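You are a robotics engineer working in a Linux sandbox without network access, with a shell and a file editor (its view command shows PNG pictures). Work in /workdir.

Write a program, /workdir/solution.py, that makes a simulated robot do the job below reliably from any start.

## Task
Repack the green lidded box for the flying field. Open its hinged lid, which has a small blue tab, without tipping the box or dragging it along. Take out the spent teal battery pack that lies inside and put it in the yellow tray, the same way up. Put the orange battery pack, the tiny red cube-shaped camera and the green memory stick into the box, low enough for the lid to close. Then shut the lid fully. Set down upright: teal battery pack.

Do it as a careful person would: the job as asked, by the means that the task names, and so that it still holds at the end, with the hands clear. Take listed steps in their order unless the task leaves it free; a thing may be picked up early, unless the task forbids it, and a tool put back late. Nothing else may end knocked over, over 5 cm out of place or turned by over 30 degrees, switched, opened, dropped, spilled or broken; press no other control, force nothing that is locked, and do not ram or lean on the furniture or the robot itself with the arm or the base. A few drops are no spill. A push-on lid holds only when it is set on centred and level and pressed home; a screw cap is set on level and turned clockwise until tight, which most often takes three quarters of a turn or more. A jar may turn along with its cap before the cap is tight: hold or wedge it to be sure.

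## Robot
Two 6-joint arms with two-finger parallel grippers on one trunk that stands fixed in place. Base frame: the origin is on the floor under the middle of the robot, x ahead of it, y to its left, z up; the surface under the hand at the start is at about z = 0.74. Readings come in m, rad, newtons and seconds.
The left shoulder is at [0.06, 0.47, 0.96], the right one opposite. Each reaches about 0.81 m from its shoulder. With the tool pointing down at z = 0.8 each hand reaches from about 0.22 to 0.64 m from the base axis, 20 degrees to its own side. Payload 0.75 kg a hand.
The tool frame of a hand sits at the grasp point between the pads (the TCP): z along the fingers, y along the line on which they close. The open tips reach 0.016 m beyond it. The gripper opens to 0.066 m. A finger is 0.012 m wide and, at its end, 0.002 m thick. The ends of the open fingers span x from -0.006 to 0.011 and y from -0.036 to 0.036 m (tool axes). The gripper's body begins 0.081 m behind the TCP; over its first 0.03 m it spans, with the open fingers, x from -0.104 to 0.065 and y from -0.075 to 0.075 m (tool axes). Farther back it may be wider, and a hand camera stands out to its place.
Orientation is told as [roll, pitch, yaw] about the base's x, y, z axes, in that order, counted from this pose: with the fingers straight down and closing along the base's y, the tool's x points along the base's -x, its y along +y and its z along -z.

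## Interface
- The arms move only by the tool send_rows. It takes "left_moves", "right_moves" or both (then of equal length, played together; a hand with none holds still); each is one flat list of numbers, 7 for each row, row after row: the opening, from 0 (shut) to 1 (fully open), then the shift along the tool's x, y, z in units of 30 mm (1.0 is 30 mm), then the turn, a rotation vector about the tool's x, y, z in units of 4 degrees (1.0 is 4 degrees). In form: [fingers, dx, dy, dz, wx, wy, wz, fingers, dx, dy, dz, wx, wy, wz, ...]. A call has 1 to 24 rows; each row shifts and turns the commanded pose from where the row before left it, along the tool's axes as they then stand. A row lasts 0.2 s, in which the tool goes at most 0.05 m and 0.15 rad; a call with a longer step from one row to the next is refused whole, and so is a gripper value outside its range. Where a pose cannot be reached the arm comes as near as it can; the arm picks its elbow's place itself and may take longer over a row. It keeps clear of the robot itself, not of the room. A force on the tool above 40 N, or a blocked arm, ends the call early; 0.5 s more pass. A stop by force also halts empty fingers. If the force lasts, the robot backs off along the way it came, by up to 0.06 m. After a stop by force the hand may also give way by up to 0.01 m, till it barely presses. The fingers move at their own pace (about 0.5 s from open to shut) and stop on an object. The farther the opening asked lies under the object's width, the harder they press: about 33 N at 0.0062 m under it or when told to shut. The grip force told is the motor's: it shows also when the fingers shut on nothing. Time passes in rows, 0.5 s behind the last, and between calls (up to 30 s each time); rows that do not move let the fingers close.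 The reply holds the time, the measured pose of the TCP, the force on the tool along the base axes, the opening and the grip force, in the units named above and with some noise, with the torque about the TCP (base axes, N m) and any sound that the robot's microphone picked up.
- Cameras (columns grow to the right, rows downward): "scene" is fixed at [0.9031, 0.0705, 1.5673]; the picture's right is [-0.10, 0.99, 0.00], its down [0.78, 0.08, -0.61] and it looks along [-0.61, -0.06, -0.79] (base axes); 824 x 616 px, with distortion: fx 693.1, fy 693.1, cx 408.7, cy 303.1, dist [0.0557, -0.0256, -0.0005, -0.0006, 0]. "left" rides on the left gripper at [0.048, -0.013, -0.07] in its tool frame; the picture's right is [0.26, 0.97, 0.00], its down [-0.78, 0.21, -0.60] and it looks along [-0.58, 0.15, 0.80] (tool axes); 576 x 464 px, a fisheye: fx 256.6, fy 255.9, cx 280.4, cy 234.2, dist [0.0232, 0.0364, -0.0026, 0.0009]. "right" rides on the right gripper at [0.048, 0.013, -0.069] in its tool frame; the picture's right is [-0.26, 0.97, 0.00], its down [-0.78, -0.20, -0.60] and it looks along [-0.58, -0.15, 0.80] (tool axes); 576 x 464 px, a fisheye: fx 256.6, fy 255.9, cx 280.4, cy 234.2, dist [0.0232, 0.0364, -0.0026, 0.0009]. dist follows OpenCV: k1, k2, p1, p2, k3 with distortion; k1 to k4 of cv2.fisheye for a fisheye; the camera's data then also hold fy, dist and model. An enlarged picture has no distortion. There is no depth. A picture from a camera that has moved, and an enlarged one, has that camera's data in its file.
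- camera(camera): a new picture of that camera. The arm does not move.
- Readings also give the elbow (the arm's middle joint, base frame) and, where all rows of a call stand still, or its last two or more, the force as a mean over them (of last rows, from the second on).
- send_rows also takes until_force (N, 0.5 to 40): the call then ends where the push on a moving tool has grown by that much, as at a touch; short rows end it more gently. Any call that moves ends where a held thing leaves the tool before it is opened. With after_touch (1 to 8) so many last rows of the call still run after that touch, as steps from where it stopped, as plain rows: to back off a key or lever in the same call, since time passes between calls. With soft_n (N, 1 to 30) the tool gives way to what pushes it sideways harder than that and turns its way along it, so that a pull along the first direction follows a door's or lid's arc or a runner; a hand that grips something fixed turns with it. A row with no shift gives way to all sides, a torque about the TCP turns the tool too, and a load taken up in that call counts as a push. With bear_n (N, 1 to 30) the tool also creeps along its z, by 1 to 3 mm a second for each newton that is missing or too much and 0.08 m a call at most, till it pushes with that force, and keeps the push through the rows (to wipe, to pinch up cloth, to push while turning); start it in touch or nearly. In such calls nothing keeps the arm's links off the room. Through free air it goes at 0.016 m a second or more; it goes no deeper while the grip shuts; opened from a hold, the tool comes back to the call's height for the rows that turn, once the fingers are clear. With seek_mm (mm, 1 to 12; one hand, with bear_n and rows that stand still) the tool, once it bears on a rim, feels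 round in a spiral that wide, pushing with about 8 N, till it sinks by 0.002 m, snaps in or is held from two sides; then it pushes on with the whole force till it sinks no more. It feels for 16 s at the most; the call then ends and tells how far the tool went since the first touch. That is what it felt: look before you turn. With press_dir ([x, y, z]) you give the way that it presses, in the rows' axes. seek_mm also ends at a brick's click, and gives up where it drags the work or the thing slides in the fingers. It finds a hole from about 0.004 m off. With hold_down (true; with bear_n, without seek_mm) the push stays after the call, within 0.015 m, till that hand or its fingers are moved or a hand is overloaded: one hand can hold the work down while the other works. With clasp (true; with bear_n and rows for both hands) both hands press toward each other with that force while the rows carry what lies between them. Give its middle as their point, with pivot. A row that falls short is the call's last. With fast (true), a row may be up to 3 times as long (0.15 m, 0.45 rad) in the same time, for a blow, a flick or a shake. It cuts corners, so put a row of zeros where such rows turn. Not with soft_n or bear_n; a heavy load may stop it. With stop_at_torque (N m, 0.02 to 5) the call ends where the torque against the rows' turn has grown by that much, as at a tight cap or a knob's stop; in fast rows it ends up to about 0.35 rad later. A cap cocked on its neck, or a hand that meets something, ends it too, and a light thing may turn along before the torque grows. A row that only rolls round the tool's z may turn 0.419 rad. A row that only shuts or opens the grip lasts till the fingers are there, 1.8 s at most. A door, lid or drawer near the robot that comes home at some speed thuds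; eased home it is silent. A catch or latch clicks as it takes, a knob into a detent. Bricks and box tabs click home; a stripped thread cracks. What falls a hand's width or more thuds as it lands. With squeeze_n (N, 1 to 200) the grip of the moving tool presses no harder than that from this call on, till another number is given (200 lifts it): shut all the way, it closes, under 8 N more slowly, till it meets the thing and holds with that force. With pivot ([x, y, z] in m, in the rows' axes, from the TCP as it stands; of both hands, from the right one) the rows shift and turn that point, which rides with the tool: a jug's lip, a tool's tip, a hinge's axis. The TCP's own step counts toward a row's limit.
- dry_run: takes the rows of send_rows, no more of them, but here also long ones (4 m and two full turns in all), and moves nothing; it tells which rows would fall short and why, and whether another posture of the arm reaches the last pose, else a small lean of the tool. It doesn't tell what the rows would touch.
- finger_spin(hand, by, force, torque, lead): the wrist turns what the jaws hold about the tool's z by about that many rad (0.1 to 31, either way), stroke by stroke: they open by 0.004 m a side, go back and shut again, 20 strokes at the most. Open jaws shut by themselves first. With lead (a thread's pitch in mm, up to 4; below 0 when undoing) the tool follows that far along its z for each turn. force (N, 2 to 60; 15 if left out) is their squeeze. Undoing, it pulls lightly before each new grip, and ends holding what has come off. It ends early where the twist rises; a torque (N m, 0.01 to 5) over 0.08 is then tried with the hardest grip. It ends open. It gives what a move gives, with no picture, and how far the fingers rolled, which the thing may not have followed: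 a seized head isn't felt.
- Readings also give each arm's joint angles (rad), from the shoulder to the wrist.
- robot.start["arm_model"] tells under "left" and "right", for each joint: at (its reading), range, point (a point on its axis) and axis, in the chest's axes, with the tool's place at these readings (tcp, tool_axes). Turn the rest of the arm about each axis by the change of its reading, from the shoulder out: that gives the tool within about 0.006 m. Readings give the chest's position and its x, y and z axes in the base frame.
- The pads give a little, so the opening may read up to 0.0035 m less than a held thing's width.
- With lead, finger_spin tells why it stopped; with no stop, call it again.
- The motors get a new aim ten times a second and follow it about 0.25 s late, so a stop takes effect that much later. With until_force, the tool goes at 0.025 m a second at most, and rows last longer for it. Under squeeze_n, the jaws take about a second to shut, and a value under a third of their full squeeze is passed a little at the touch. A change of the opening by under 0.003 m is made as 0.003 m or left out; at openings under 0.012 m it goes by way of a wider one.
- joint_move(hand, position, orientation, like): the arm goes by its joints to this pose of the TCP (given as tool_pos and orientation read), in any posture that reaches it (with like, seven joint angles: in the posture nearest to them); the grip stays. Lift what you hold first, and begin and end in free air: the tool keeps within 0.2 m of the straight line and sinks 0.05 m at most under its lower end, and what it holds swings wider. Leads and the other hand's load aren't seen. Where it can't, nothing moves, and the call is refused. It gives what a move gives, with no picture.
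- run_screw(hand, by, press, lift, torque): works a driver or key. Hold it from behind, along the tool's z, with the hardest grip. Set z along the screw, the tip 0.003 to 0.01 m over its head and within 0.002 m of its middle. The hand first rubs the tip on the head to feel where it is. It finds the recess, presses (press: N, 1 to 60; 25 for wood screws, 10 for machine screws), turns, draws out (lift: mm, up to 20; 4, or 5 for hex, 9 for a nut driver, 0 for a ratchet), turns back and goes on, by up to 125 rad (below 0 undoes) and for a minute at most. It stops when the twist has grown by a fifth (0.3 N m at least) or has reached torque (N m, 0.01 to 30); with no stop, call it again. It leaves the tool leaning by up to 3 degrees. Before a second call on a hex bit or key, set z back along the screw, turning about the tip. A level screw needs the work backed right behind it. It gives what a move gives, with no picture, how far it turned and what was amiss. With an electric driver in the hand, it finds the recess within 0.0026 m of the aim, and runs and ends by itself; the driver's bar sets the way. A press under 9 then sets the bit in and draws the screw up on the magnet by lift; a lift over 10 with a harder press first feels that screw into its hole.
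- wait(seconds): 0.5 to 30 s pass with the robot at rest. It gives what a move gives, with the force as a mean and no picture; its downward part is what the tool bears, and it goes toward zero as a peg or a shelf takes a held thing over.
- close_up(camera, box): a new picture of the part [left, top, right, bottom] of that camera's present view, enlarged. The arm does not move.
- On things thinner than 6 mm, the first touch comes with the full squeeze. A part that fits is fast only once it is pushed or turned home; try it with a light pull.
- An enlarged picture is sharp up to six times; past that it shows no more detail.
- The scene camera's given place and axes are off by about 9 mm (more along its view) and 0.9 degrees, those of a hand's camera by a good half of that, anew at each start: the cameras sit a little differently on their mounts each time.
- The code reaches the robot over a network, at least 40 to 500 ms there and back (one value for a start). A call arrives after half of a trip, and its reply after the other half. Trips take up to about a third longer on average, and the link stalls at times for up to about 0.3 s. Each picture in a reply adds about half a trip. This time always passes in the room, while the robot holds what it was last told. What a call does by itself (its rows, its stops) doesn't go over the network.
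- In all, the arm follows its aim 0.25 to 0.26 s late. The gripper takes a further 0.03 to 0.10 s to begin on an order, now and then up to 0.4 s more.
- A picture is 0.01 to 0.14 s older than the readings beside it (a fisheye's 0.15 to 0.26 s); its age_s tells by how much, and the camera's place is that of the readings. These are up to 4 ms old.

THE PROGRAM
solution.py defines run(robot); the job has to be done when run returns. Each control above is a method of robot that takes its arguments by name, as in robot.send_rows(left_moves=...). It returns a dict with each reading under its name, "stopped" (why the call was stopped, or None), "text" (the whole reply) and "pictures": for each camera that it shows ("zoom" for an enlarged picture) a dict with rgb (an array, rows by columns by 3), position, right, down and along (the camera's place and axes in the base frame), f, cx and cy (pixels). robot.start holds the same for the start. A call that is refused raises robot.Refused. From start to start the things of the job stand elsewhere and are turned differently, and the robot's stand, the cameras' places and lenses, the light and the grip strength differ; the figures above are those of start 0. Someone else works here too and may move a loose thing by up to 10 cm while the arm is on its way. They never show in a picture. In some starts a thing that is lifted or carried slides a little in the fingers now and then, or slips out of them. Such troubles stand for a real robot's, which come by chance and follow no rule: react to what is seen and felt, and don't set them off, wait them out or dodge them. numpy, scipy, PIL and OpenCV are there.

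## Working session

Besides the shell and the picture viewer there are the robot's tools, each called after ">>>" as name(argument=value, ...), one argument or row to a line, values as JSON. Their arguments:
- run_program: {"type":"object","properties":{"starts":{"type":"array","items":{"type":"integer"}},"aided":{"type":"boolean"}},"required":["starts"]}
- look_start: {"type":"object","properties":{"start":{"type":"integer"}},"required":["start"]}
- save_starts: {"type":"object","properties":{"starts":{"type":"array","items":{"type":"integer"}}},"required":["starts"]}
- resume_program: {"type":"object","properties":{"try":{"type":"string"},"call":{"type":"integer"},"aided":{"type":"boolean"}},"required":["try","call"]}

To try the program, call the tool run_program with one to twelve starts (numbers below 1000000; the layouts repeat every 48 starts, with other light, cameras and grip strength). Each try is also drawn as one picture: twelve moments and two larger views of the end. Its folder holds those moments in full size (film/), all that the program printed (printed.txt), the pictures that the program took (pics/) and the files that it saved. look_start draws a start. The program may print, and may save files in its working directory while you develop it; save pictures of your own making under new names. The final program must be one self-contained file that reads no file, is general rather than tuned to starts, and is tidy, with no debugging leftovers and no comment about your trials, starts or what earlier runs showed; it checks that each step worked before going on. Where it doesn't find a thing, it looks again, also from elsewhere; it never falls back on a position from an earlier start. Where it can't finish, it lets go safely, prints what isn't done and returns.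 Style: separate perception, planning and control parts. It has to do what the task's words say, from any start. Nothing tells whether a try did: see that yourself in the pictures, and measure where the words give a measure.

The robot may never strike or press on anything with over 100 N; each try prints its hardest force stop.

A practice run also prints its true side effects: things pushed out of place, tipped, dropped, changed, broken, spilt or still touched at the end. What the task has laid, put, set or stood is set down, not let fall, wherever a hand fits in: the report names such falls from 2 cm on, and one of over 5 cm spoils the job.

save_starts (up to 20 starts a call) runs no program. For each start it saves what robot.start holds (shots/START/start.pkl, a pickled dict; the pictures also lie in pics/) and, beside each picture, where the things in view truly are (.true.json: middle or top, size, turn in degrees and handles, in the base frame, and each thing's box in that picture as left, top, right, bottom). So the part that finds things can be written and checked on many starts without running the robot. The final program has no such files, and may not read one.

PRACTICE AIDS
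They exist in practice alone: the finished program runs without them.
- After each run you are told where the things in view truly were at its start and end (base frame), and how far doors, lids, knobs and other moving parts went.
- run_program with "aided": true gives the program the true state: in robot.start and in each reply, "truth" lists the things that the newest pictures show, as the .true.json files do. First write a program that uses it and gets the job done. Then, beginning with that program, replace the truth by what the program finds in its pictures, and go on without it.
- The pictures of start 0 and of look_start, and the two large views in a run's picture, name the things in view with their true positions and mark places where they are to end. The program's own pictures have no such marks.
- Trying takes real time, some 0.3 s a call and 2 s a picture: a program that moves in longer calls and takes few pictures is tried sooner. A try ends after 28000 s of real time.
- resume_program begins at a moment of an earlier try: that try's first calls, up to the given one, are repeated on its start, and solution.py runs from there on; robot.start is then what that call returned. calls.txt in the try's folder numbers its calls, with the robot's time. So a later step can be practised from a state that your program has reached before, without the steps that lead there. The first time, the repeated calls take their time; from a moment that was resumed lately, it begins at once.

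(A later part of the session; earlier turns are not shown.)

View /workdir/v/m0.png

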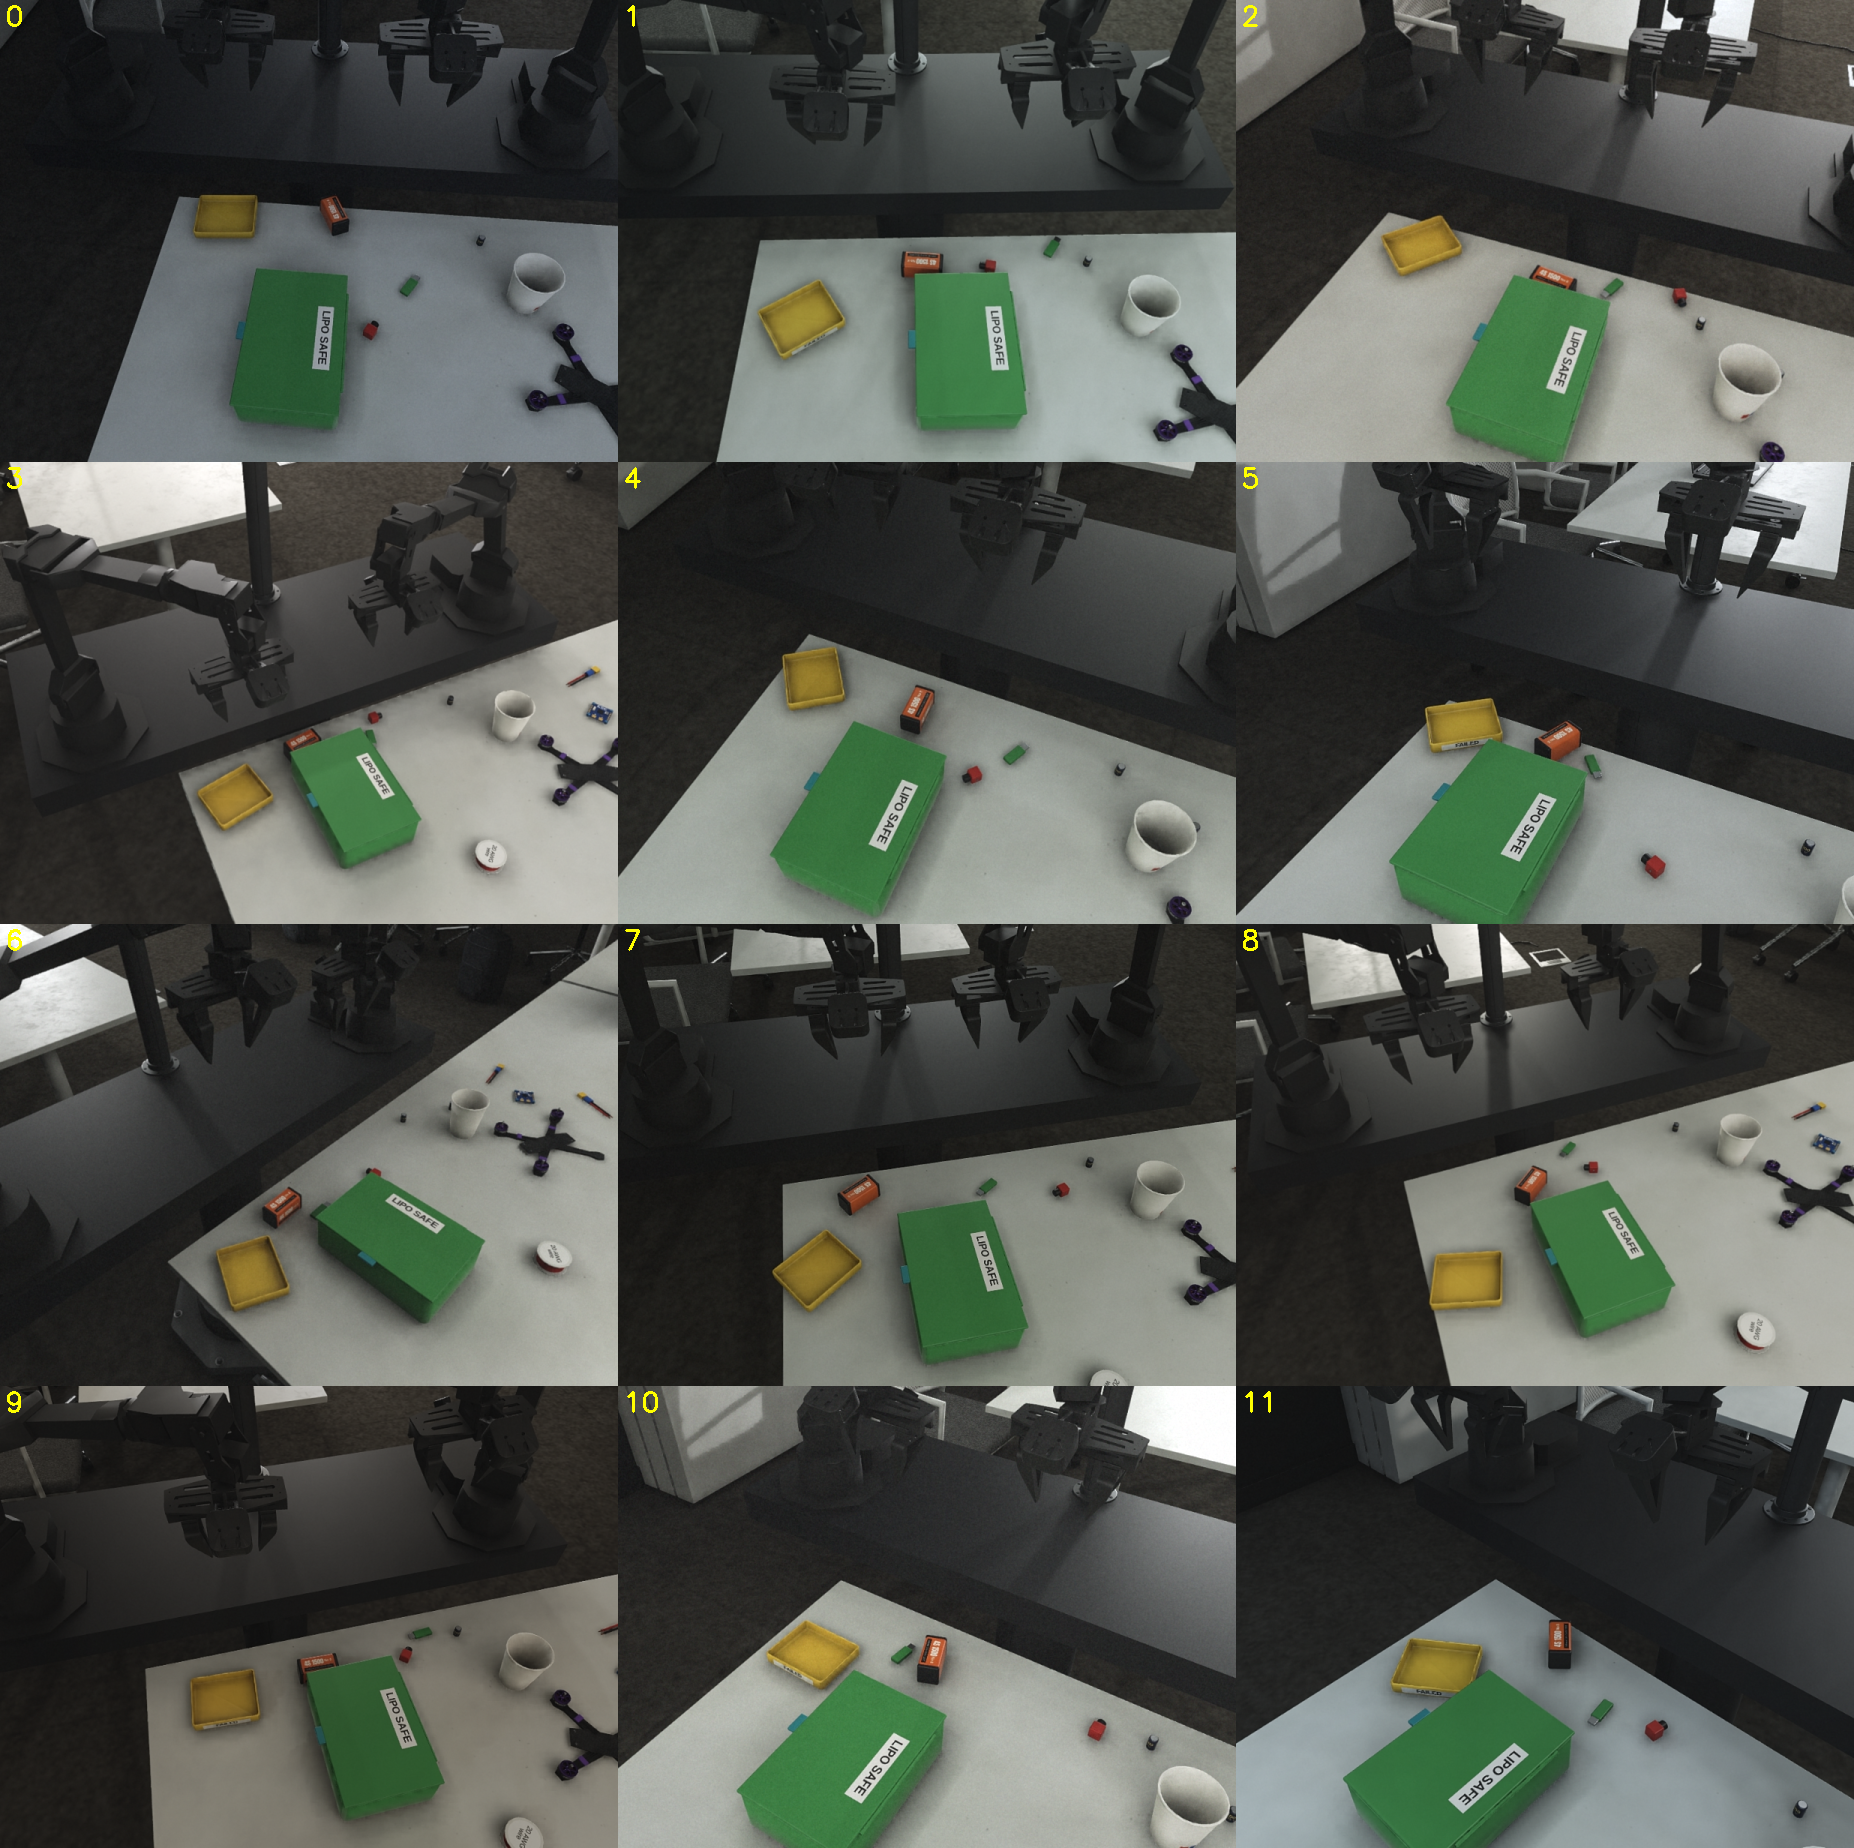

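```bash
cd /workdir; cat > summ.py <<'E'
import json,pickle,numpy as np
def truth(s):
    T={}
    for c in ['scene','left','right']:
        for t in json.load(open(f'shots/{s}/pics/000_{c}.true.json'))['things']:
            T.setdefault(t['name'],t)
    return T
if __name__=='__main__':
  sizes=set(); names=set()
  for s in range(48):
    T=truth(s)
    o=f'{s:2d} '
    for n,k in [('battery safe','B'),('yellow reject tray','T'),('battery pack','P'),('mini camera','C'),('memory stick','S'),('paper cup','cup'),('capacitor','cap')]:
        t=T.get(n)
        o+= f"{k}({t['centre'][0]:.2f},{t['centre'][1]:.2f}"+(f",{t['yaw']:.0f}) " if len(k)==1 else ') ') if t else f'{k}:- '
    for n,t in T.items():
        sizes.add((n,tuple(t.get('size',[])),tuple(t.get('foot_top_z',[]))))
    print(o)
  for x in sorted(sizes): print(x)
E
python3 summ.py
```

```text
 0 B(0.54,0.00,0) T(0.26,-0.17,-85) P(0.25,0.04,-154) C(0.49,0.13,-119) S(0.39,0.20,147) cup(0.40,0.40) cap(0.28,0.33) 
 1 B(0.46,0.09,0) T(0.39,-0.19,122) P(0.29,0.02,-96) C(0.29,0.14,-13) S(0.24,0.28,145) cup(0.40,0.40) cap(0.28,0.33) 
 2 B(0.51,0.01,0) T(0.33,-0.28,-40) P(0.34,-0.02,84) C(0.29,0.19,115) S(0.30,0.08,-24) cup(0.45,0.29) cap(0.33,0.23) 
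 3 B(0.38,-0.05,0) T(0.27,-0.25,-78) P(0.22,-0.08,100) C(0.20,0.10,-180) S(0.25,0.07,-15) cup(0.35,0.34) cap(0.23,0.28) 
 4 B(0.52,0.00,0) T(0.31,-0.22,36) P(0.31,-0.01,-178) C(0.39,0.12,49) S(0.31,0.17,154) cup(0.40,0.40) cap(0.28,0.33) 
 5 B(0.51,-0.10,0) T(0.32,-0.27,129) P(0.30,-0.10,-23) C(0.45,0.10,-25) S(0.31,-0.04,39) cup(0.45,0.34) cap(0.33,0.28) 
 6 B(0.49,0.00,0) T(0.34,-0.20,154) P(0.28,-0.07,92) C(0.34,0.13,-88) S(0.33,-0.01,92) cup(0.40,0.40) cap(0.28,0.33) 
 7 B(0.50,0.00,0) T(0.42,-0.23,-54) P(0.28,-0.14,-59) C(0.34,0.25,16) S(0.30,0.11,-56) cup(0.40,0.40) cap(0.28,0.33) 
 8 B(0.54,-0.05,0) T(0.49,-0.27,-108) P(0.34,-0.10,-51) C(0.33,0.04,-21) S(0.25,0.02,-55) cup(0.40,0.34) cap(0.28,0.28) 
 9 B(0.46,0.08,0) T(0.32,-0.15,86) P(0.30,0.03,87) C(0.31,0.21,-132) S(0.26,0.26,-85) cup(0.40,0.40) cap(0.28,0.33) 
10 B(0.56,-0.05,0) T(0.40,-0.25,88) P(0.32,-0.07,20) C(0.30,0.21,-93) S(0.32,-0.12,172) cup(0.40,0.34) cap(0.28,0.28) 
11 B(0.54,-0.05,0) T(0.43,-0.24,125) P(0.27,-0.13,-138) C(0.30,0.08,-102) S(0.33,0.00,7) cup(0.40,0.34) cap(0.28,0.28) 
12 B(0.51,-0.02,0) T(0.31,-0.19,111) P(0.30,-0.05,145) C(0.42,0.10,16) S(0.33,0.11,-123) cup(0.45,0.34) cap(0.33,0.28) 
13 B(0.51,-0.05,0) T(0.46,-0.29,93) P(0.32,-0.10,-105) C(0.34,0.08,-8) S(0.34,-0.02,-24) cup(0.45,0.29) cap(0.33,0.23) 
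14 B(0.46,-0.02,0) T(0.34,-0.21,-156) P(0.26,-0.04,159) C(0.33,0.10,11) S(0.24,0.06,-106) cup(0.40,0.34) cap(0.28,0.28) 
15 B(0.43,-0.05,0) T(0.35,-0.25,129) P(0.24,-0.11,-114) C(0.36,0.09,-179) S(0.27,0.04,19) cup(0.40,0.34) cap(0.28,0.28) 
16 B(0.58,-0.05,0) T(0.52,-0.27,-141) P(0.36,-0.21,22) C(0.34,0.06,-53) S(0.30,-0.09,172) cup(0.40,0.34) cap(0.28,0.28) 
17 B(0.61,-0.05,0) T(0.33,-0.20,-101) P(0.48,-0.18,-74) C(0.33,-0.02,-72) S(0.41,0.05,-144) cup(0.40,0.34) cap(0.34,0.40) 
18 B(0.51,0.09,0) T(0.46,-0.15,-17) P(0.29,-0.02,-113) C(0.40,0.30,89) S(0.39,0.22,82) cup(0.45,0.40) cap(0.33,0.33) 
19 B(0.50,-0.05,0) T(0.36,-0.29,176) P(0.27,-0.18,2) C(0.29,0.06,10) S(0.35,0.02,96) cup(0.40,0.34) cap(0.28,0.28) 
20 B(0.49,-0.10,0) T(0.43,-0.31,-57) P(0.28,-0.13,99) C(0.31,0.02,-13) S(0.39,0.03,90) cup(0.35,0.29) cap(0.23,0.23) 
21 B(0.52,-0.05,0) T(0.30,-0.29,-89) P(0.33,-0.12,39) C(0.33,0.18,110) S(0.36,0.02,22) cup:- cap(0.28,0.28) 
22 B(0.51,0.02,0) T(0.34,-0.25,-79) P(0.29,-0.00,-129) C(0.32,0.28,-180) S(0.36,0.11,-79) cup(0.45,0.29) cap(0.33,0.23) 
23 B(0.57,0.00,0) T(0.49,-0.23,-118) P(0.28,-0.15,122) C(0.36,0.27,106) S(0.31,0.04,-43) cup(0.40,0.40) cap(0.28,0.33) 
24 B(0.58,-0.10,0) T(0.35,-0.31,-87) P(0.41,-0.18,55) C(0.32,0.15,174) S(0.52,0.01,6) cup(0.35,0.29) cap(0.23,0.23) 
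25 B(0.60,-0.05,0) T(0.54,-0.27,159) P(0.44,-0.15,93) C(0.28,0.14,-161) S(0.29,-0.07,20) cup(0.40,0.34) cap(0.28,0.28) 
26 B(0.52,-0.05,0) T(0.42,-0.25,67) P(0.27,-0.05,-161) C(0.24,0.21,-112) S(0.45,0.07,116) cup(0.40,0.34) cap(0.28,0.28) 
27 B(0.55,0.00,0) T(0.46,-0.23,3) P(0.37,0.05,-95) C(0.23,0.23,170) S(0.27,0.08,-170) cup:- cap(0.28,0.33) 
28 B(0.59,-0.10,0) T(0.53,-0.30,152) P(0.30,-0.07,-165) C(0.28,0.10,-72) S(0.30,0.01,158) cup(0.35,0.29) cap(0.23,0.23) 
29 B(0.51,-0.05,0) T(0.45,-0.21,-162) P(0.34,-0.08,-107) C(0.41,0.09,-81) S(0.33,0.03,-167) cup(0.45,0.29) cap(0.33,0.23) 
30 B(0.51,0.05,0) T(0.45,-0.20,-84) P(0.33,0.02,179) C(0.29,0.27,44) S(0.32,0.19,83) cup(0.45,0.34) cap(0.33,0.28) 
31 B(0.55,-0.10,0) T(0.32,-0.29,-132) P(0.29,-0.04,-78) C(0.39,-0.05,134) S(0.38,-0.16,76) cup(0.45,0.29) cap(0.33,0.23) 
32 B(0.51,-0.10,0) T(0.47,-0.28,16) P(0.34,-0.26,26) C(0.33,0.08,72) S(0.41,0.06,33) cup(0.45,0.34) cap(0.33,0.28) 
33 B(0.46,-0.04,0) T(0.44,-0.19,173) P(0.25,-0.06,4) C(0.36,0.10,-48) S(0.26,0.06,110) cup:- cap(0.28,0.33) 
34 B(0.47,-0.05,0) T(0.39,-0.28,-98) P(0.29,-0.10,81) C(0.34,0.06,91) S(0.29,-0.04,-9) cup:- cap(0.33,0.28) 
35 B(0.52,0.00,0) T(0.37,-0.19,-174) P(0.25,-0.09,-177) C(0.31,0.11,-102) S(0.28,0.17,149) cup(0.40,0.40) cap(0.28,0.33) 
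36 B(0.46,0.08,0) T(0.38,-0.21,34) P(0.28,-0.05,-64) C(0.23,0.27,-41) S(0.25,0.14,-78) cup(0.40,0.34) cap(0.28,0.28) 
37 B(0.60,-0.05,0) T(0.31,-0.26,120) P(0.36,-0.10,-96) C(0.29,0.15,145) S(0.34,0.06,-154) cup(0.40,0.34) cap(0.28,0.28) 
38 B(0.46,-0.06,0) T(0.32,-0.22,83) P(0.28,-0.08,163) C(0.36,0.19,-127) S(0.24,-0.01,13) cup:- cap(0.28,0.33) 
39 B(0.51,0.09,0) T(0.40,-0.13,75) P(0.34,0.06,-95) C(0.29,0.25,-4) S(0.33,0.18,-136) cup(0.45,0.34) cap(0.33,0.28) 
40 B(0.41,-0.16,0) T(0.27,-0.32,178) P(0.23,-0.15,90) C(0.34,0.06,147) S(0.26,-0.01,-87) cup(0.35,0.29) cap(0.23,0.23) 
41 B(0.54,-0.05,0) T(0.51,-0.26,93) P(0.26,-0.10,79) C(0.31,0.18,80) S(0.27,0.05,-128) cup(0.40,0.34) cap(0.28,0.28) 
42 B(0.46,-0.09,0) T(0.28,-0.25,-171) P(0.27,-0.15,179) C(0.30,0.16,-103) S(0.26,-0.06,29) cup(0.40,0.34) cap(0.28,0.28) 
43 B(0.42,-0.10,0) T(0.27,-0.29,-53) P(0.24,-0.12,127) C(0.32,0.08,120) S(0.24,-0.01,106) cup(0.40,0.29) cap(0.28,0.23) 
44 B(0.51,-0.18,0) T(0.32,-0.35,-178) P(0.32,-0.20,5) C(0.35,-0.06,103) S(0.31,0.00,125) cup(0.45,0.29) cap(0.39,0.35) 
45 B(0.46,-0.04,0) T(0.42,-0.26,108) P(0.25,-0.04,16) C(0.38,0.08,66) S(0.24,0.02,39) cup(0.40,0.29) cap(0.28,0.23) 
46 B(0.55,-0.05,0) T(0.44,-0.22,-110) P(0.32,0.05,-99) C(0.23,0.16,-148) S(0.25,-0.03,81) cup(0.40,0.34) cap(0.28,0.28) 
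47 B(0.46,-0.08,0) T(0.42,-0.28,33) P(0.26,-0.12,-36) C(0.27,0.16,-101) S(0.25,0.01,139) cup(0.40,0.34) cap(0.28,0.28) 
('battery pack', (0.074, 0.035, 0.038), (0.74, 0.778))
('battery safe', (0.24, 0.16, 0.07), (0.74, 0.81))
('battery safe lid', (), ())
('capacitor', (0.013, 0.013, 0.022), (0.74, 0.762))
('memory stick', (0.049, 0.017, 0.008), (0.74, 0.748))
('mini camera', (0.019, 0.03, 0.019), (0.74, 0.759))
('paper cup', (0.078, 0.074, 0.092), (0.74, 0.832))
('power lead', (0.102, 0.016, 0.008), (0.74, 0.749))
('speed controller', (0.046, 0.046, 0.006), (0.74, 0.746))
('yellow reject tray', (0.12, 0.1, 0.02), (0.74, 0.76))
```

View /workdir/v/m1.png

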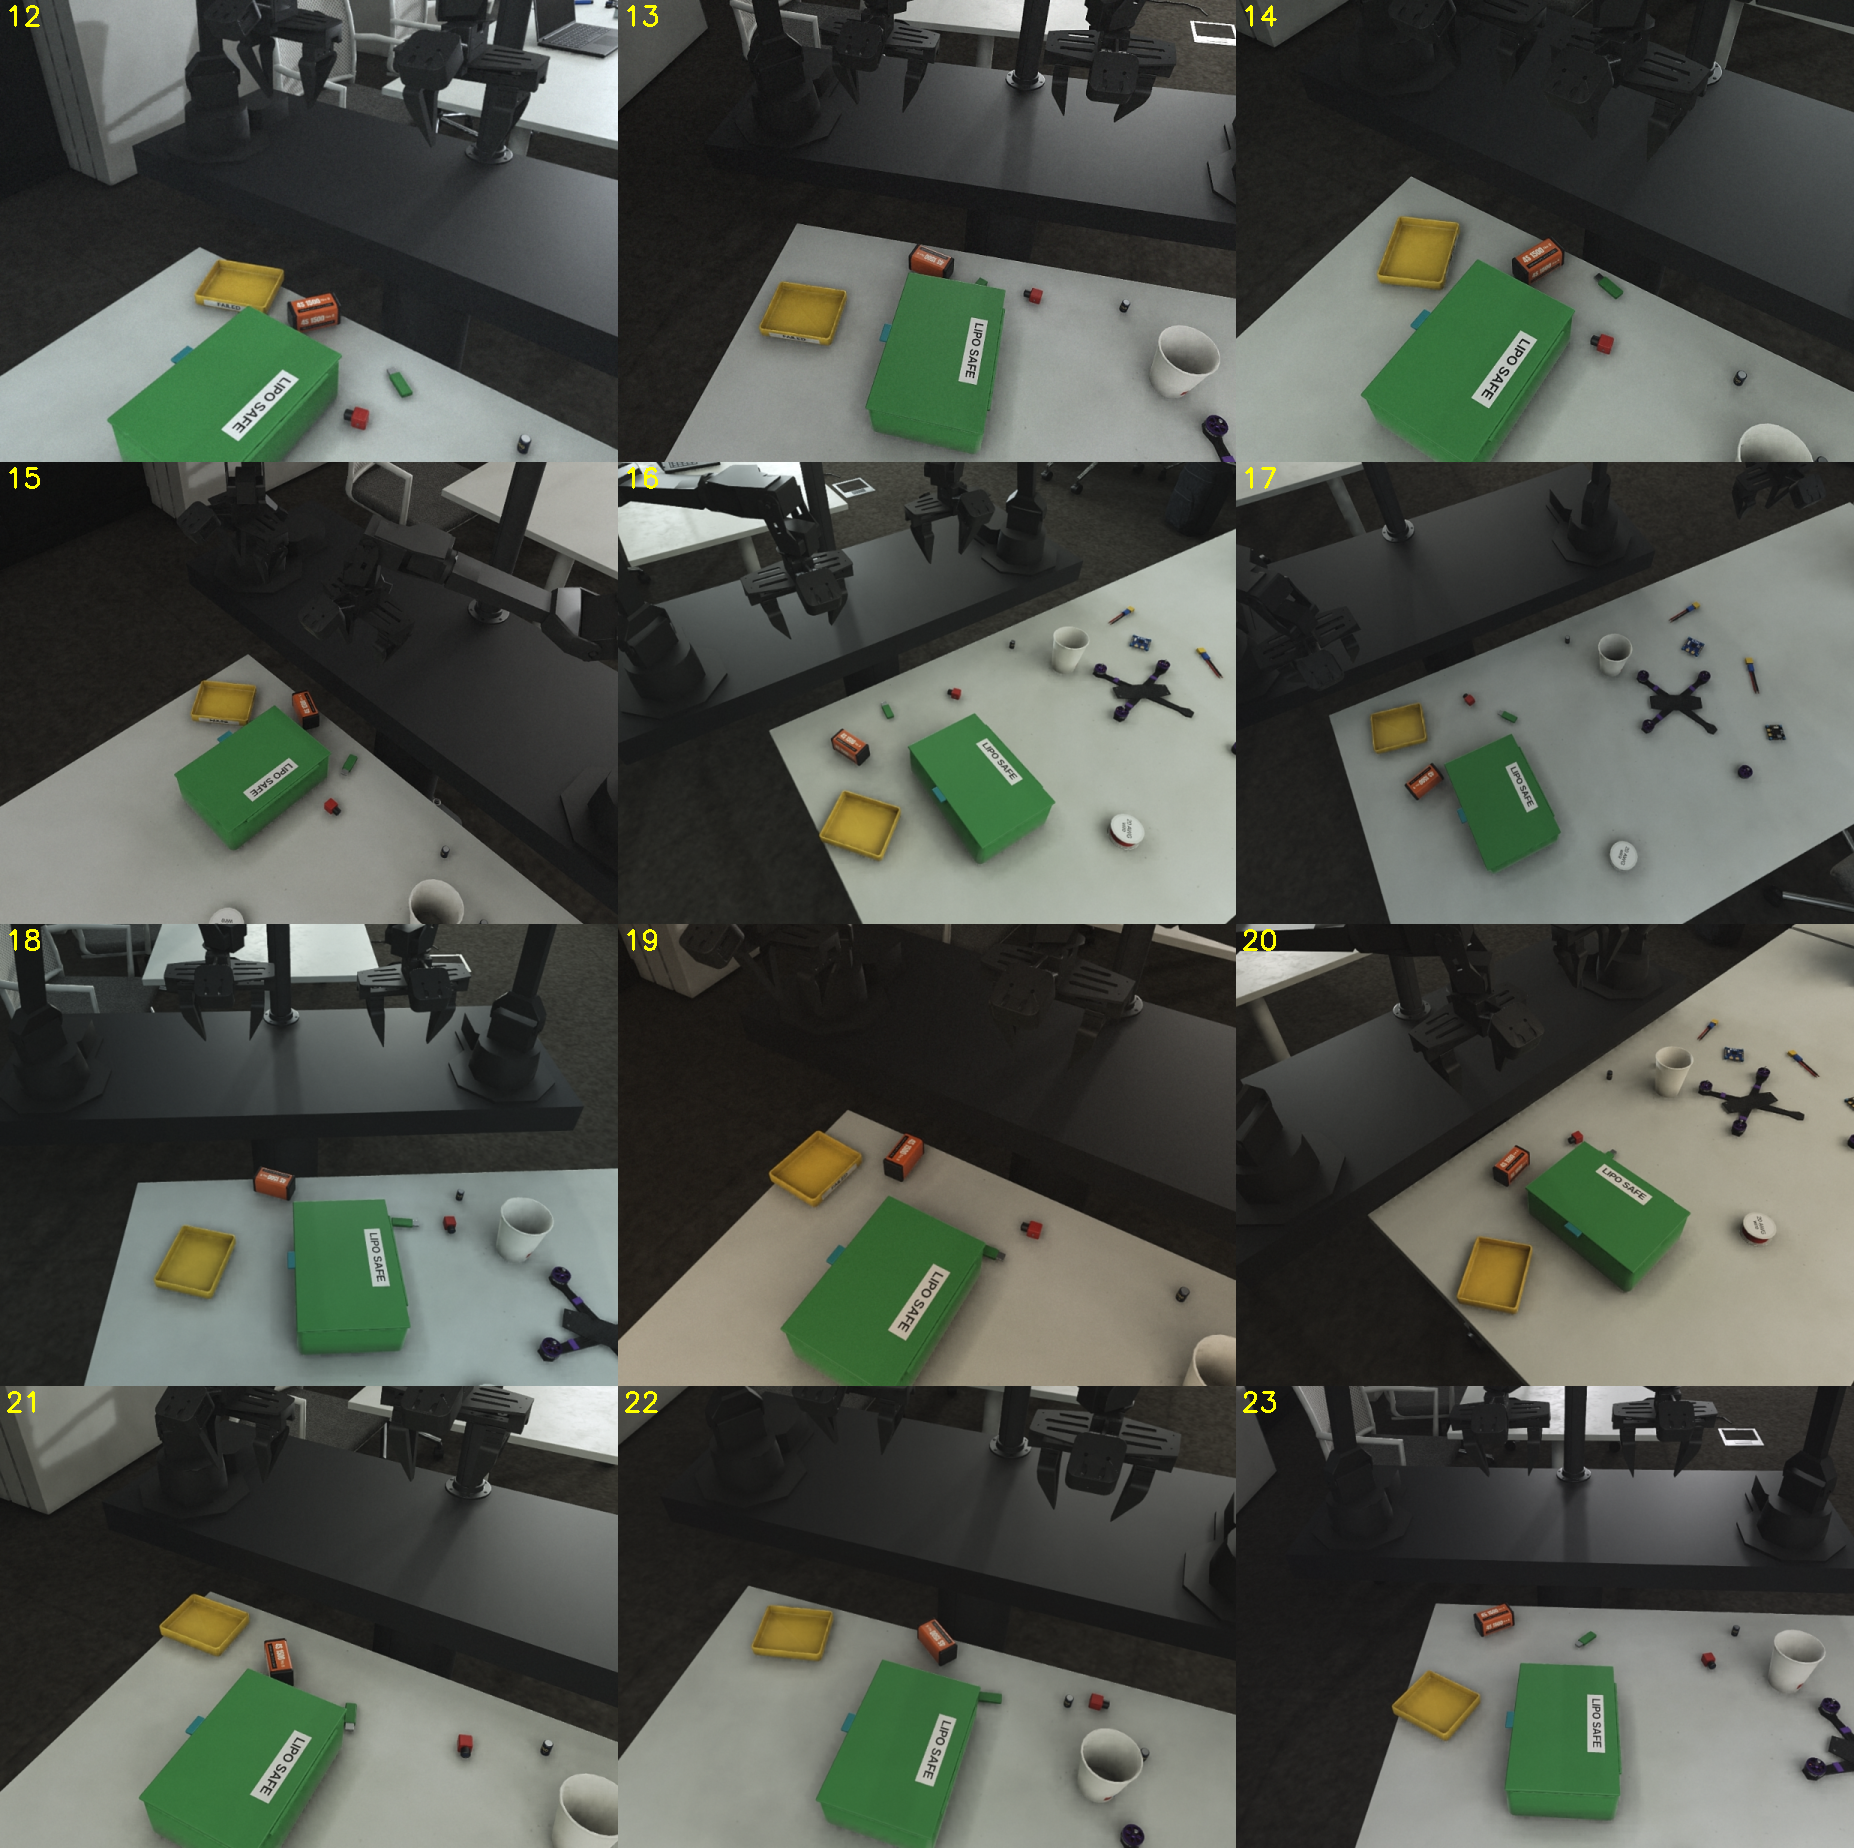

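```bash
cd /workdir; cat > solution.py <<'E'
import numpy as np, pickle, os
def run(robot):
    print(os.getcwd(), os.listdir('.'))
    print([k for k in robot.start])
    print(robot.start.get('truth'))
    def show(r):
        print({k:v for k,v in r.items() if k not in('pictures','text','truth') and not k.startswith('left')}, list(r.get('pictures',{})))
    r=robot.send_rows(right_moves=[1,0,0,0,0,0,0]); print(r['text']); show(r)
    for i in range(3):
        r=robot.send_rows(right_moves=[1,0,0,0,0,0,0]); show(r)
    r=robot.send_rows(right_moves=[1,-1,0,1,0,0,0]*4); show(r)
    r=robot.wait(seconds=1); show(r)
    for i in range(3):
        r=robot.send_rows(right_moves=[1,0,0,0,0,0,0]); show(r)
    for i in range(4):
        r=robot.send_rows(right_moves=[1,0,0.1,0,0,0,0]); show(r)
    for i in range(4):
        r=robot.send_rows(right_moves=[1,0,0,-0.1,0,0,0]); show(r)
    r=robot.dry_run(right_moves=[1,-10,10,0,0,0,0]); print(r)
    r=robot.camera(camera='right'); print(r['text']); print(r.keys())
    r=robot.close_up(camera='right',box=[150,100,400,300]); print(r['text']); print({k:(v if k!='rgb' else v.shape) for k,v in r['pictures']['zoom'].items()})
    r=robot.close_up(camera='scene',box=[280,400,380,480]); print(r['text']); print({k:(v if k!='rgb' else v.shape) for k,v in r['pictures']['zoom'].items()})
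    r=robot.joint_move(hand='right',position=[0.45,-0.25,0.95],orientation=[0.5,0,0]); print(r['text']); show(r)
    r=robot.send_rows(right_moves=[0,0,0,0,0,0,0]*3); show(r)
    print(r.get('truth'))
E
```

```text
(no output)
```

>>> run_program(
  starts=[0],
  aided=true,
)

```text
start 0: the program ran to its end; ended at 22 s after 23 calls; force stops 0; side effects: none; picture: runs/004_start0/film.png
truly, at the start (base frame, m): battery safe lid middle [0.544, -0.001, 0.813], turned to -0.0 degrees (shut 0.0, open 115.0); yellow reject tray middle [0.263, -0.174, 0.75], turned -85.0 degrees; battery pack middle [0.247, 0.045, 0.759], turned -154.0 degrees; battery safe middle [0.544, 0.0, 0.775], turned 0.0 degrees; mini camera middle [0.489, 0.128, 0.749], turned -119.0 degrees; memory stick middle [0.389, 0.197, 0.744], turned 147.0 degrees; capacitor middle [0.279, 0.332, 0.751], turned 45.0 degrees; paper cup middle [0.401, 0.395, 0.786], turned 133.0 degrees
truly, at the end (base frame, m): battery safe lid middle [0.544, -0.001, 0.813], turned to -0.0 degrees (shut 0.0, open 115.0); yellow reject tray middle [0.263, -0.174, 0.75], turned -85.0 degrees; battery pack middle [0.247, 0.045, 0.759], turned -154.0 degrees; battery safe middle [0.544, 0.0, 0.775], turned 0.0 degrees; mini camera middle [0.489, 0.128, 0.749], turned -119.0 degrees; memory stick middle [0.389, 0.197, 0.744], turned 147.0 degrees; capacitor middle [0.279, 0.332, 0.751], turned 45.0 degrees; paper cup middle [0.401, 0.395, 0.786], turned 133.0 degrees
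truly, parts that move: battery safe lid turns from 0 (shut) to 115 (open) degrees: -0 at the start, -0 to -0 on the way, -0 at the end
0.2]
right_width: 0.066
right_grip_force: 0.0
right_joint angles: [0.311, 0.284, 0.0, 1.7, 0.534, 1.101, 0.082]
right_elbow: [0.1951, -0.427, 1.2309]
chest position: [-0.0002, -0.0001, 0.96]
chest axes: [[1.0, 0.0, 0.0], [0.0, 1.0, 0.0], [0.0, 0.0, 1.0]]
{'stopped': None, 't': 20.4, 'right_tool_pos': [0.4482, -0.25, 0.9335], 'right_orientation': [0.483, 0.04, 0.005], 'right_wrist_force': [17.5, 5.0, -0.5], 'right_torque': [-0.12, 0.34, 0.2], 'right_width': 0.066, 'right_grip_force': 0.0, 'right_joint angles': [0.311, 0.284, 0.0, 1.7, 0.534, 1.101, 0.082], 'right_elbow': [0.1951, -0.427, 1.2309], 'chest position': [-0.0002, -0.0001, 0.96], 'chest axes': [[1.0, 0.0, 0.0], [0.0, 1.0, 0.0], [0.0, 0.0, 1.0]]} []
{'stopped': None, 't': 22.2, 'right_tool_pos': [0.4479, -0.2502, 0.9335], 'right_orientation': [0.485, 0.04, 0.003], 'right_wrist_force': [11.2, 3.8, -2.1], 'right_mean force': [12.64, 4.16, -1.84], 'right_torque': [0.05, 0.37, 0.09], 'right_width': 0.0, 'right_grip_force': 25.5, 'right_joint angles': [0.311, 0.283, 0.0, 1.703, 0.538, 1.1, 0.08], 'right_elbow': [0.194, -0.4268, 1.231], "right joints allow a turn about the tool's z of": [2.967, -3.142], 'chest position': [-0.0002, -0.0001, 0.96], 'chest axes': [[1.0, 0.0, 0.0], [0.0, 1.0, 0.0], [0.0, 0.0, 1.0]]} []
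[{'name': 'battery safe lid', 'centre': [0.544, -0.001, 0.813], 'handles': [[0.544, -0.088, 0.813]], 'moves': 'turns', 'axis': [-1.0, 0.0, 0.0], 'pivot': [0.544, 0.081, 0.811], 'now': -0.0, 'shut_open': [0.0, 115.0]}, {'name': 'yellow reject tray', 'centre': [0.263, -0.174, 0.75], 'size': [0.12, 0.1, 0.02], 'yaw': -85.0, 'tilt': 0, 'foot_top_z': [0.74, 0.76]}, {'name': 'battery pack', 'centre': [0.247, 0.045, 0.759], 'size': [0.074, 0.035, 0.038], 'yaw': -154.0, 'tilt': 0, 'foot_top_z': [0.74, 0.778]}, {'name': 'battery safe', 'centre': [0.544, 0.0, 0.775], 'size': [0.24, 0.16, 0.07], 'yaw': 0.0, 'tilt': 0, 'foot_top_z': [0.74, 0.81]}, {'name': 'mini camera', 'centre': [0.489, 0.128, 0.749], 'size': [0.019, 0.03, 0.019], 'yaw': -119.0, 'tilt': 0, 'foot_top_z': [0.74, 0.759]}, {'name': 'memory stick', 'centre': [0.389, 0.197, 0.744], 'size': [0.049, 0.017, 0.008], 'yaw': 147.0, 'tilt': 0, 'foot_top_z': [0.74, 0.748]}, {'name': 'capacitor', 'centre': [0.279, 0.332, 0.751], 'size': [0.013, 0.013, 0.022], 'yaw': 45.0, 'tilt': 0, 'foot_top_z': [0.74, 0.762]}, {'name': 'paper cup', 'centre': [0.401, 0.395, 0.786], 'size': [0.078, 0.074, 0.092], 'yaw': 133.0, 'tilt': 0, 'foot_top_z': [0.74, 0.832]}]
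```

```bash
cd /workdir; ls -R runs/004_start0; cat runs/004_start0/calls.txt | cut -c1-200; sed -e "s/'chest position.*\]\]//" -e "s/'right_elbow': [^]]*\]//" -e 's/right_//g' runs/004_start0/printed.txt | cut -c1-700 | grep -v '^left_' | head -120
```

```text
runs/004_start0:
calls.txt
film
film.png
pics
printed.txt
solution.py

runs/004_start0/film:
00_0s.png
01_0s.png
02_5s.png
03_5s.png
04_11s.png
05_11s.png
06_16s.png
07_16s.png
08_22s.png
09_22s.png
10_22s.png
11_22s.png

runs/004_start0/pics:
000_left.json
000_left.png
000_right.json
000_right.png
000_scene.json
000_scene.png
022_right.json
022_right.png
023_zoom.json
023_zoom.png
024_zoom.json
024_zoom.png
1 0.8 s send_rows
2 1.8 s send_rows
3 2.8 s send_rows
4 3.7 s send_rows
5 5.3 s send_rows
6 7.0 s wait
7 8.0 s send_rows
8 8.9 s send_rows
9 9.9 s send_rows
10 10.9 s send_rows
11 11.8 s send_rows
12 12.8 s send_rows
13 13.7 s send_rows
14 14.7 s send_rows
15 15.6 s send_rows
16 16.5 s send_rows
17 17.4 s send_rows
18 17.7 s dry_run
19 17.9 s camera
20 18.2 s close_up
21 18.6 s close_up
22 20.4 s joint_move
23 22.2 s send_rows
/workdir/runs/004_start0 ['.link', 'solution.py', 'printed.txt', 'pics']
['stopped', 'text', 't', 'left_tool_pos', 'left_orientation', 'left_wrist_force', 'left_torque', 'left_width', 'left_grip_force', 'left_joint angles', 'left_elbow', 'tool_pos', 'orientation', 'wrist_force', 'torque', 'width', 'grip_force', 'joint angles', 'elbow', 'chest position', 'chest axes', 'truth', 'pictures', 'arm_model']
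[{'name': 'battery safe lid', 'centre': [0.544, -0.001, 0.813], 'handles': [[0.544, -0.088, 0.813]], 'moves': 'turns', 'axis': [-1.0, 0.0, 0.0], 'pivot': [0.544, 0.081, 0.811], 'now': -0.0, 'shut_open': [0.0, 115.0]}, {'name': 'yellow reject tray', 'centre': [0.263, -0.174, 0.75], 'size': [0.12, 0.1, 0.02], 'yaw': -85.0, 'tilt': 0, 'foot_top_z': [0.74, 0.76]}, {'name': 'battery pack', 'centre': [0.247, 0.045, 0.759], 'size': [0.074, 0.035, 0.038], 'yaw': -154.0, 'tilt': 0, 'foot_top_z': [0.74, 0.778]}, {'name': 'battery safe', 'centre': [0.544, 0.0, 0.775], 'size': [0.24, 0.16, 0.07], 'yaw': 0.0, 'tilt': 0, 'foot_top_z': [0.74, 0.81]}, {'name': 'mini camera', 'centre': [0.489, 0.128, 0.749],
t: 0.8
tool_pos: [0.2613, -0.1262, 1.0839]
orientation: [-0.009, 0.007, 0.0]
wrist_force: [0.3, 1.2, 1.7]
mean force: [0.36, 1.83, 1.63]
torque: [-0.11, -0.04, -0.02]
width: 0.066
grip_force: 0.0
joint angles: [1.04, 0.148, 0.0, 1.304, 0.002, 1.702, 1.038]
elbow: [0.1118, -0.381, 1.248]
right joints allow a turn about the tool's z of: [1.92, -4.014]
chest position: [-0.0002, -0.0001, 0.96]
chest axes: [[1.0, 0.0, 0.0], [0.0, 1.0, 0.0], [0.0, 0.0, 1.0]]
{'stopped': None, 't': 0.8, 'tool_pos': [0.2613, -0.1262, 1.0839], 'orientation': [-0.009, 0.007, 0.0], 'wrist_force': [0.3, 1.2, 1.7], 'mean force': [0.36, 1.83, 1.63], 'torque': [-0.11, -0.04, -0.02], 'width': 0.066, 'grip_force': 0.0, 'joint angles': [1.04, 0.148, 0.0, 1.304, 0.002, 1.702, 1.038], , "right joints allow a turn about the tool's z of": [1.92, -4.014], } []
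{'stopped': None, 't': 1.8, 'tool_pos': [0.2614, -0.1262, 1.0838], 'orientation': [-0.011, 0.007, 0.0], 'wrist_force': [0.1, 1.8, 2.4], 'mean force': [0.07, 1.86, 1.72], 'torque': [-0.14, -0.03, -0.02], 'width': 0.066, 'grip_force': 0.0, 'joint angles': [1.04, 0.148, 0.0, 1.304, 0.002, 1.702, 1.038], , "right joints allow a turn about the tool's z of": [1.92, -4.014], } []
{'stopped': None, 't': 2.8, 'tool_pos': [0.2614, -0.1263, 1.0838], 'orientation': [-0.011, 0.007, 0.0], 'wrist_force': [0.2, 2.0, 1.9], 'mean force': [0.23, 1.73, 1.16], 'torque': [-0.09, -0.03, -0.07], 'width': 0.066, 'grip_force': 0.0, 'joint angles': [1.04, 0.148, 0.0, 1.304, 0.002, 1.702, 1.038], , "right joints allow a turn about the tool's z of": [1.92, -4.014], } []
{'stopped': None, 't': 3.7, 'tool_pos': [0.2615, -0.1263, 1.0838], 'orientation': [-0.011, 0.007, 0.0], 'wrist_force': [0.1, 1.8, 1.5], 'mean force': [0.05, 1.33, 1.19], 'torque': [-0.08, -0.01, -0.04], 'width': 0.066, 'grip_force': 0.1, 'joint angles': [1.04, 0.148, 0.0, 1.304, 0.002, 1.702, 1.038], , "right joints allow a turn about the tool's z of": [1.92, -4.014], } []
{'stopped': None, 't': 5.3, 'tool_pos': [0.3772, -0.1291, 0.9652], 'orientation': [-0.01, 0.016, 0.0], 'wrist_force': [-12.8, -12.6, -4.8], 'torque': [-0.3, 0.28, -0.05], 'width': 0.066, 'grip_force': 0.0, 'joint angles': [0.82, 0.407, 0.0, 1.323, 0.005, 1.433, 0.817], , "right joints allow a turn about the tool's z of": [2.094, -3.84], } []
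{'stopped': None, 't': 7.0, 'tool_pos': [0.3783, -0.1285, 0.9646], 'orientation': [-0.009, 0.014, 0.0], 'wrist_force': [-12.2, -11.6, -2.0], 'mean force': [-12.62, -12.45, -2.73], 'torque': [-0.29, 0.25, -0.03], 'width': 0.066, 'grip_force': 0.1, 'joint angles': [0.819, 0.408, 0.0, 1.319, 0.005, 1.429, 0.817], , } []
{'stopped': None, 't': 8.0, 'tool_pos': [0.3785, -0.1284, 0.9647], 'orientation': [-0.009, 0.014, 0.0], 'wrist_force': [-10.3, -10.5, -2.7], 'mean force': [-11.47, -11.03, -2.16], 'torque': [-0.28, 0.22, -0.02], 'width': 0.066, 'grip_force': 0.0, 'joint angles': [0.819, 0.41, 0.0, 1.319, 0.005, 1.429, 0.817], , "right joints allow a turn about the tool's z of": [2.094, -3.84], } []
{'stopped': None, 't': 8.9, 'tool_pos': [0.3787, -0.1283, 0.9648], 'orientation': [-0.008, 0.012, 0.002], 'wrist_force': [-10.4, -9.9, -2.3], 'mean force': [-10.87, -10.62, -1.4], 'torque': [-0.38, 0.24, -0.02], 'width': 0.066, 'grip_force': 0.1, 'joint angles': [0.819, 0.41, 0.0, 1.318, 0.005, 1.429, 0.815], , "right joints allow a turn about the tool's z of": [2.094, -3.84], } []
{'stopped': None, 't': 9.9, 'tool_pos': [0.379, -0.1282, 0.965], 'orientation': [-0.007, 0.012, 0.0], 'wrist_force': [-9.0, -9.1, -1.6], 'mean force': [-9.68, -9.84, -0.91], 'torque': [-0.26, 0.28, 0.01], 'width': 0.066, 'grip_force': 0.0, 'joint angles': [0.819, 0.41, 0.0, 1.318, 0.005, 1.429, 0.815], , "right joints allow a turn about the tool's z of": [2.094, -3.84], } []
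{'stopped': None, 't': 10.9, 'tool_pos': [0.3807, -0.1265, 0.9642], 'orientation': [-0.005, 0.011, 0.0], 'wrist_force': [-13.8, -15.1, -6.4], 'torque': [0.1, -0.14, 0.04], 'width': 0.066, 'grip_force': 0.1, 'joint angles': [0.819, 0.419, 0.0, 1.307, 0.005, 1.429, 0.815], , "right joints allow a turn about the tool's z of": [2.094, -3.84], } []
{'stopped': None, 't': 11.8, 'tool_pos': [0.3817, -0.1231, 0.9647], 'orientation': [-0.003, 0.009, 0.0], 'wrist_force': [-14.0, -15.9, -6.4], 'torque': [0.32, -0.3, 0.03], 'width': 0.066, 'grip_force': 0.0, 'joint angles': [0.822, 0.424, 0.0, 1.295, 0.005, 1.431, 0.819], , "right joints allow a turn about the tool's z of": [2.094, -3.84], } []
{'stopped': None, 't': 12.8, 'tool_pos': [0.3809, -0.1205, 0.9647], 'orientation': [-0.005, 0.009, 0.0], 'wrist_force': [-13.4, -15.5, -6.5], 'torque': [0.3, -0.32, -0.01], 'width': 0.066, 'grip_force': 0.1, 'joint angles': [0.826, 0.431, 0.0, 1.283, 0.005, 1.436, 0.824], , "right joints allow a turn about the tool's z of": [2.094, -3.84], } []
{'stopped': None, 't': 13.7, 'tool_pos': [0.3812, -0.1167, 0.965], 'orientation': [-0.003, 0.009, 0.0], 'wrist_force': [-13.2, -16.2, -6.0], 'torque': [0.32, -0.28, 0.03], 'width': 0.066, 'grip_force': 0.0, 'joint angles': [0.831, 0.442, 0.0, 1.265, 0.005, 1.443, 0.829], , "right joints allow a turn about the tool's z of": [2.094, -3.84], } []
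{'stopped': None, 't': 14.7, 'tool_pos': [0.3809, -0.1163, 0.9668], 'orientation': [-0.005, 0.011, 0.0], 'wrist_force': [-14.2, -15.0, -5.8], 'torque': [0.31, -0.3, 0.03], 'width': 0.066, 'grip_force': 0.1, 'joint angles': [0.833, 0.442, 0.0, 1.258, 0.005, 1.45, 0.831], , "right joints allow a turn about the tool's z of": [2.094, -3.84], } []
{'stopped': None, 't': 15.6, 'tool_pos': [0.3806, -0.1166, 0.9678], 'orientation': [-0.007, 0.012, 0.0], 'wrist_force': [-12.5, -14.6, -6.7], 'torque': [0.3, -0.3, 0.03], 'width': 0.066, 'grip_force': 0.0, 'joint angles': [0.833, 0.443, 0.0, 1.255, 0.005, 1.459, 0.831], , "right joints allow a turn about the tool's z of": [2.094, -3.84], } []
{'stopped': None, 't': 16.5, 'tool_pos': [0.3803, -0.1169, 0.9701], 'orientation': [-0.01, 0.014, 0.0], 'wrist_force': [-12.4, -13.5, -7.8], 'torque': [0.34, -0.28, 0.02], 'width': 0.066, 'grip_force': 0.1, 'joint angles': [0.833, 0.443, 0.0, 1.248, 0.005, 1.47, 0.831], , "right joints allow a turn about the tool's z of": [2.094, -3.84], } []
{'stopped': None, 't': 17.4, 'tool_pos': [0.3807, -0.1165, 0.9729], 'orientation': [-0.01, 0.014, 0.0], 'wrist_force': [-12.5, -12.4, -6.7], 'torque': [0.32, -0.35, -0.02], 'width': 0.066, 'grip_force': 0.1, 'joint angles': [0.833, 0.443, 0.0, 1.237, 0.005, 1.478, 0.831], , "right joints allow a turn about the tool's z of": [2.094, -3.84], } []
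{'stopped': None, 'text': 'right hand would fall short: row 1 (row 1: the arm is stretched; short by 0.339 m and 0.0 rad; no clear posture reaches the last pose from here)', 'right hand would fall short': 'row 1 (row 1: the arm is stretched; short by 0.339 m and 0.0 rad; no clear posture reaches the last pose from here)', 'truth': [{'name': 'battery safe lid', 'centre': [0.544, -0.001, 0.813], 'handles': [[0.544, -0.088, 0.813]], 'moves': 'turns', 'axis': [-1.0, 0.0, 0.0], 'pivot': [0.544, 0.081, 0.811], 'now': -0.0, 'shut_open': [0.0, 115.0]}, {'name': 'yellow reject tray', 'centre': [0.263, -0.174, 0.75], 'size': [0.12, 0.1, 0.02], 'yaw': -85.0, 'tilt': 0, 'foot_top_z': [0.74, 0.76]}, {'na
taken
dict_keys(['stopped', 'text', 'taken', 'truth', 'pictures'])
1.95 times; it has an f, cx and cy of its own
{'position': array([ 0.3332, -0.1031,  1.0431]), 'right': array([ 0.2536,  0.9673, -0.013 ]), 'down': array([ 0.7845, -0.1978,  0.5878]), 'along': array([ 0.5659, -0.1593, -0.8089]), 'f': 500.4, 'cx': 302.3, 'cy': 372.6, 'age_s': 0.188, 'rgb': (576, 576, 3)}
7.69 times; it has an f, cx and cy of its own
{'position': array([0.9031, 0.0705, 1.5673]), 'right': array([-0.1015,  0.9948,  0.    ]), 'down': array([ 0.7846,  0.0801, -0.6148]), 'along': array([-0.6116, -0.0624, -0.7887]), 'f': 5333.4, 'cx': 1015.4, 'cy': -743.9, 'age_s': 0.097, 'rgb': (613, 824, 3)}
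t: 20.4
tool_pos: [0.4482, -0.25, 0.9335]
orientation: [0.483, 0.04, 0.005]
wrist_force: [17.5, 5.0, -0.5]
torque: [-0.12, 0.34, 0.2]
width: 0.066
grip_force: 0.0
joint angles: [0.311, 0.284, 0.0, 1.7, 0.534, 1.101, 0.082]
elbow: [0.1951, -0.427, 1.2309]
chest position: [-0.0002, -0.0001, 0.96]
chest axes: [[1.0, 0.0, 0.0], [0.0, 1.0, 0.0], [0.0, 0.0, 1.0]]
{'stopped': None, 't': 20.4, 'tool_pos': [0.4482, -0.25, 0.9335], 'orientation': [0.483, 0.04, 0.005], 'wrist_force': [17.5, 5.0, -0.5], 'torque': [-0.12, 0.34, 0.2], 'width': 0.066, 'grip_force': 0.0, 'joint angles': [0.311, 0.284, 0.0, 1.7, 0.534, 1.101, 0.082], , } []
{'stopped': None, 't': 22.2, 'tool_pos': [0.4479, -0.2502, 0.9335], 'orientation': [0.485, 0.04, 0.003], 'wrist_force': [11.2, 3.8, -2.1], 'mean force': [12.64, 4.16, -1.84], 'torque': [0.05, 0.37, 0.09], 'width': 0.0, 'grip_force': 25.5, 'joint angles': [0.311, 0.283, 0.0, 1.703, 0.538, 1.1, 0.08], , "right joints allow a turn about the tool's z of": [2.967, -3.142], } []
[{'name': 'battery safe lid', 'centre': [0.544, -0.001, 0.813], 'handles': [[0.544, -0.088, 0.813]], 'moves': 'turns', 'axis': [-1.0, 0.0, 0.0], 'pivot': [0.544, 0.081, 0.811], 'now': -0.0, 'shut_open': [0.0, 115.0]}, {'name': 'yellow reject tray', 'centre': [0.263, -0.174, 0.75], 'size': [0.12, 0.1, 0.02], 'yaw': -85.0, 'tilt': 0, 'foot_top_z': [0.74, 0.76]}, {'name': 'battery pack', 'centre': [0.247, 0.045, 0.759], 'size': [0.074, 0.035, 0.038], 'yaw': -154.0, 'tilt': 0, 'foot_top_z': [0.74, 0.778]}, {'name': 'battery safe', 'centre': [0.544, 0.0, 0.775], 'size': [0.24, 0.16, 0.07], 'yaw': 0.0, 'tilt': 0, 'foot_top_z': [0.74, 0.81]}, {'name': 'mini camera', 'centre': [0.489, 0.128, 0.749],
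```

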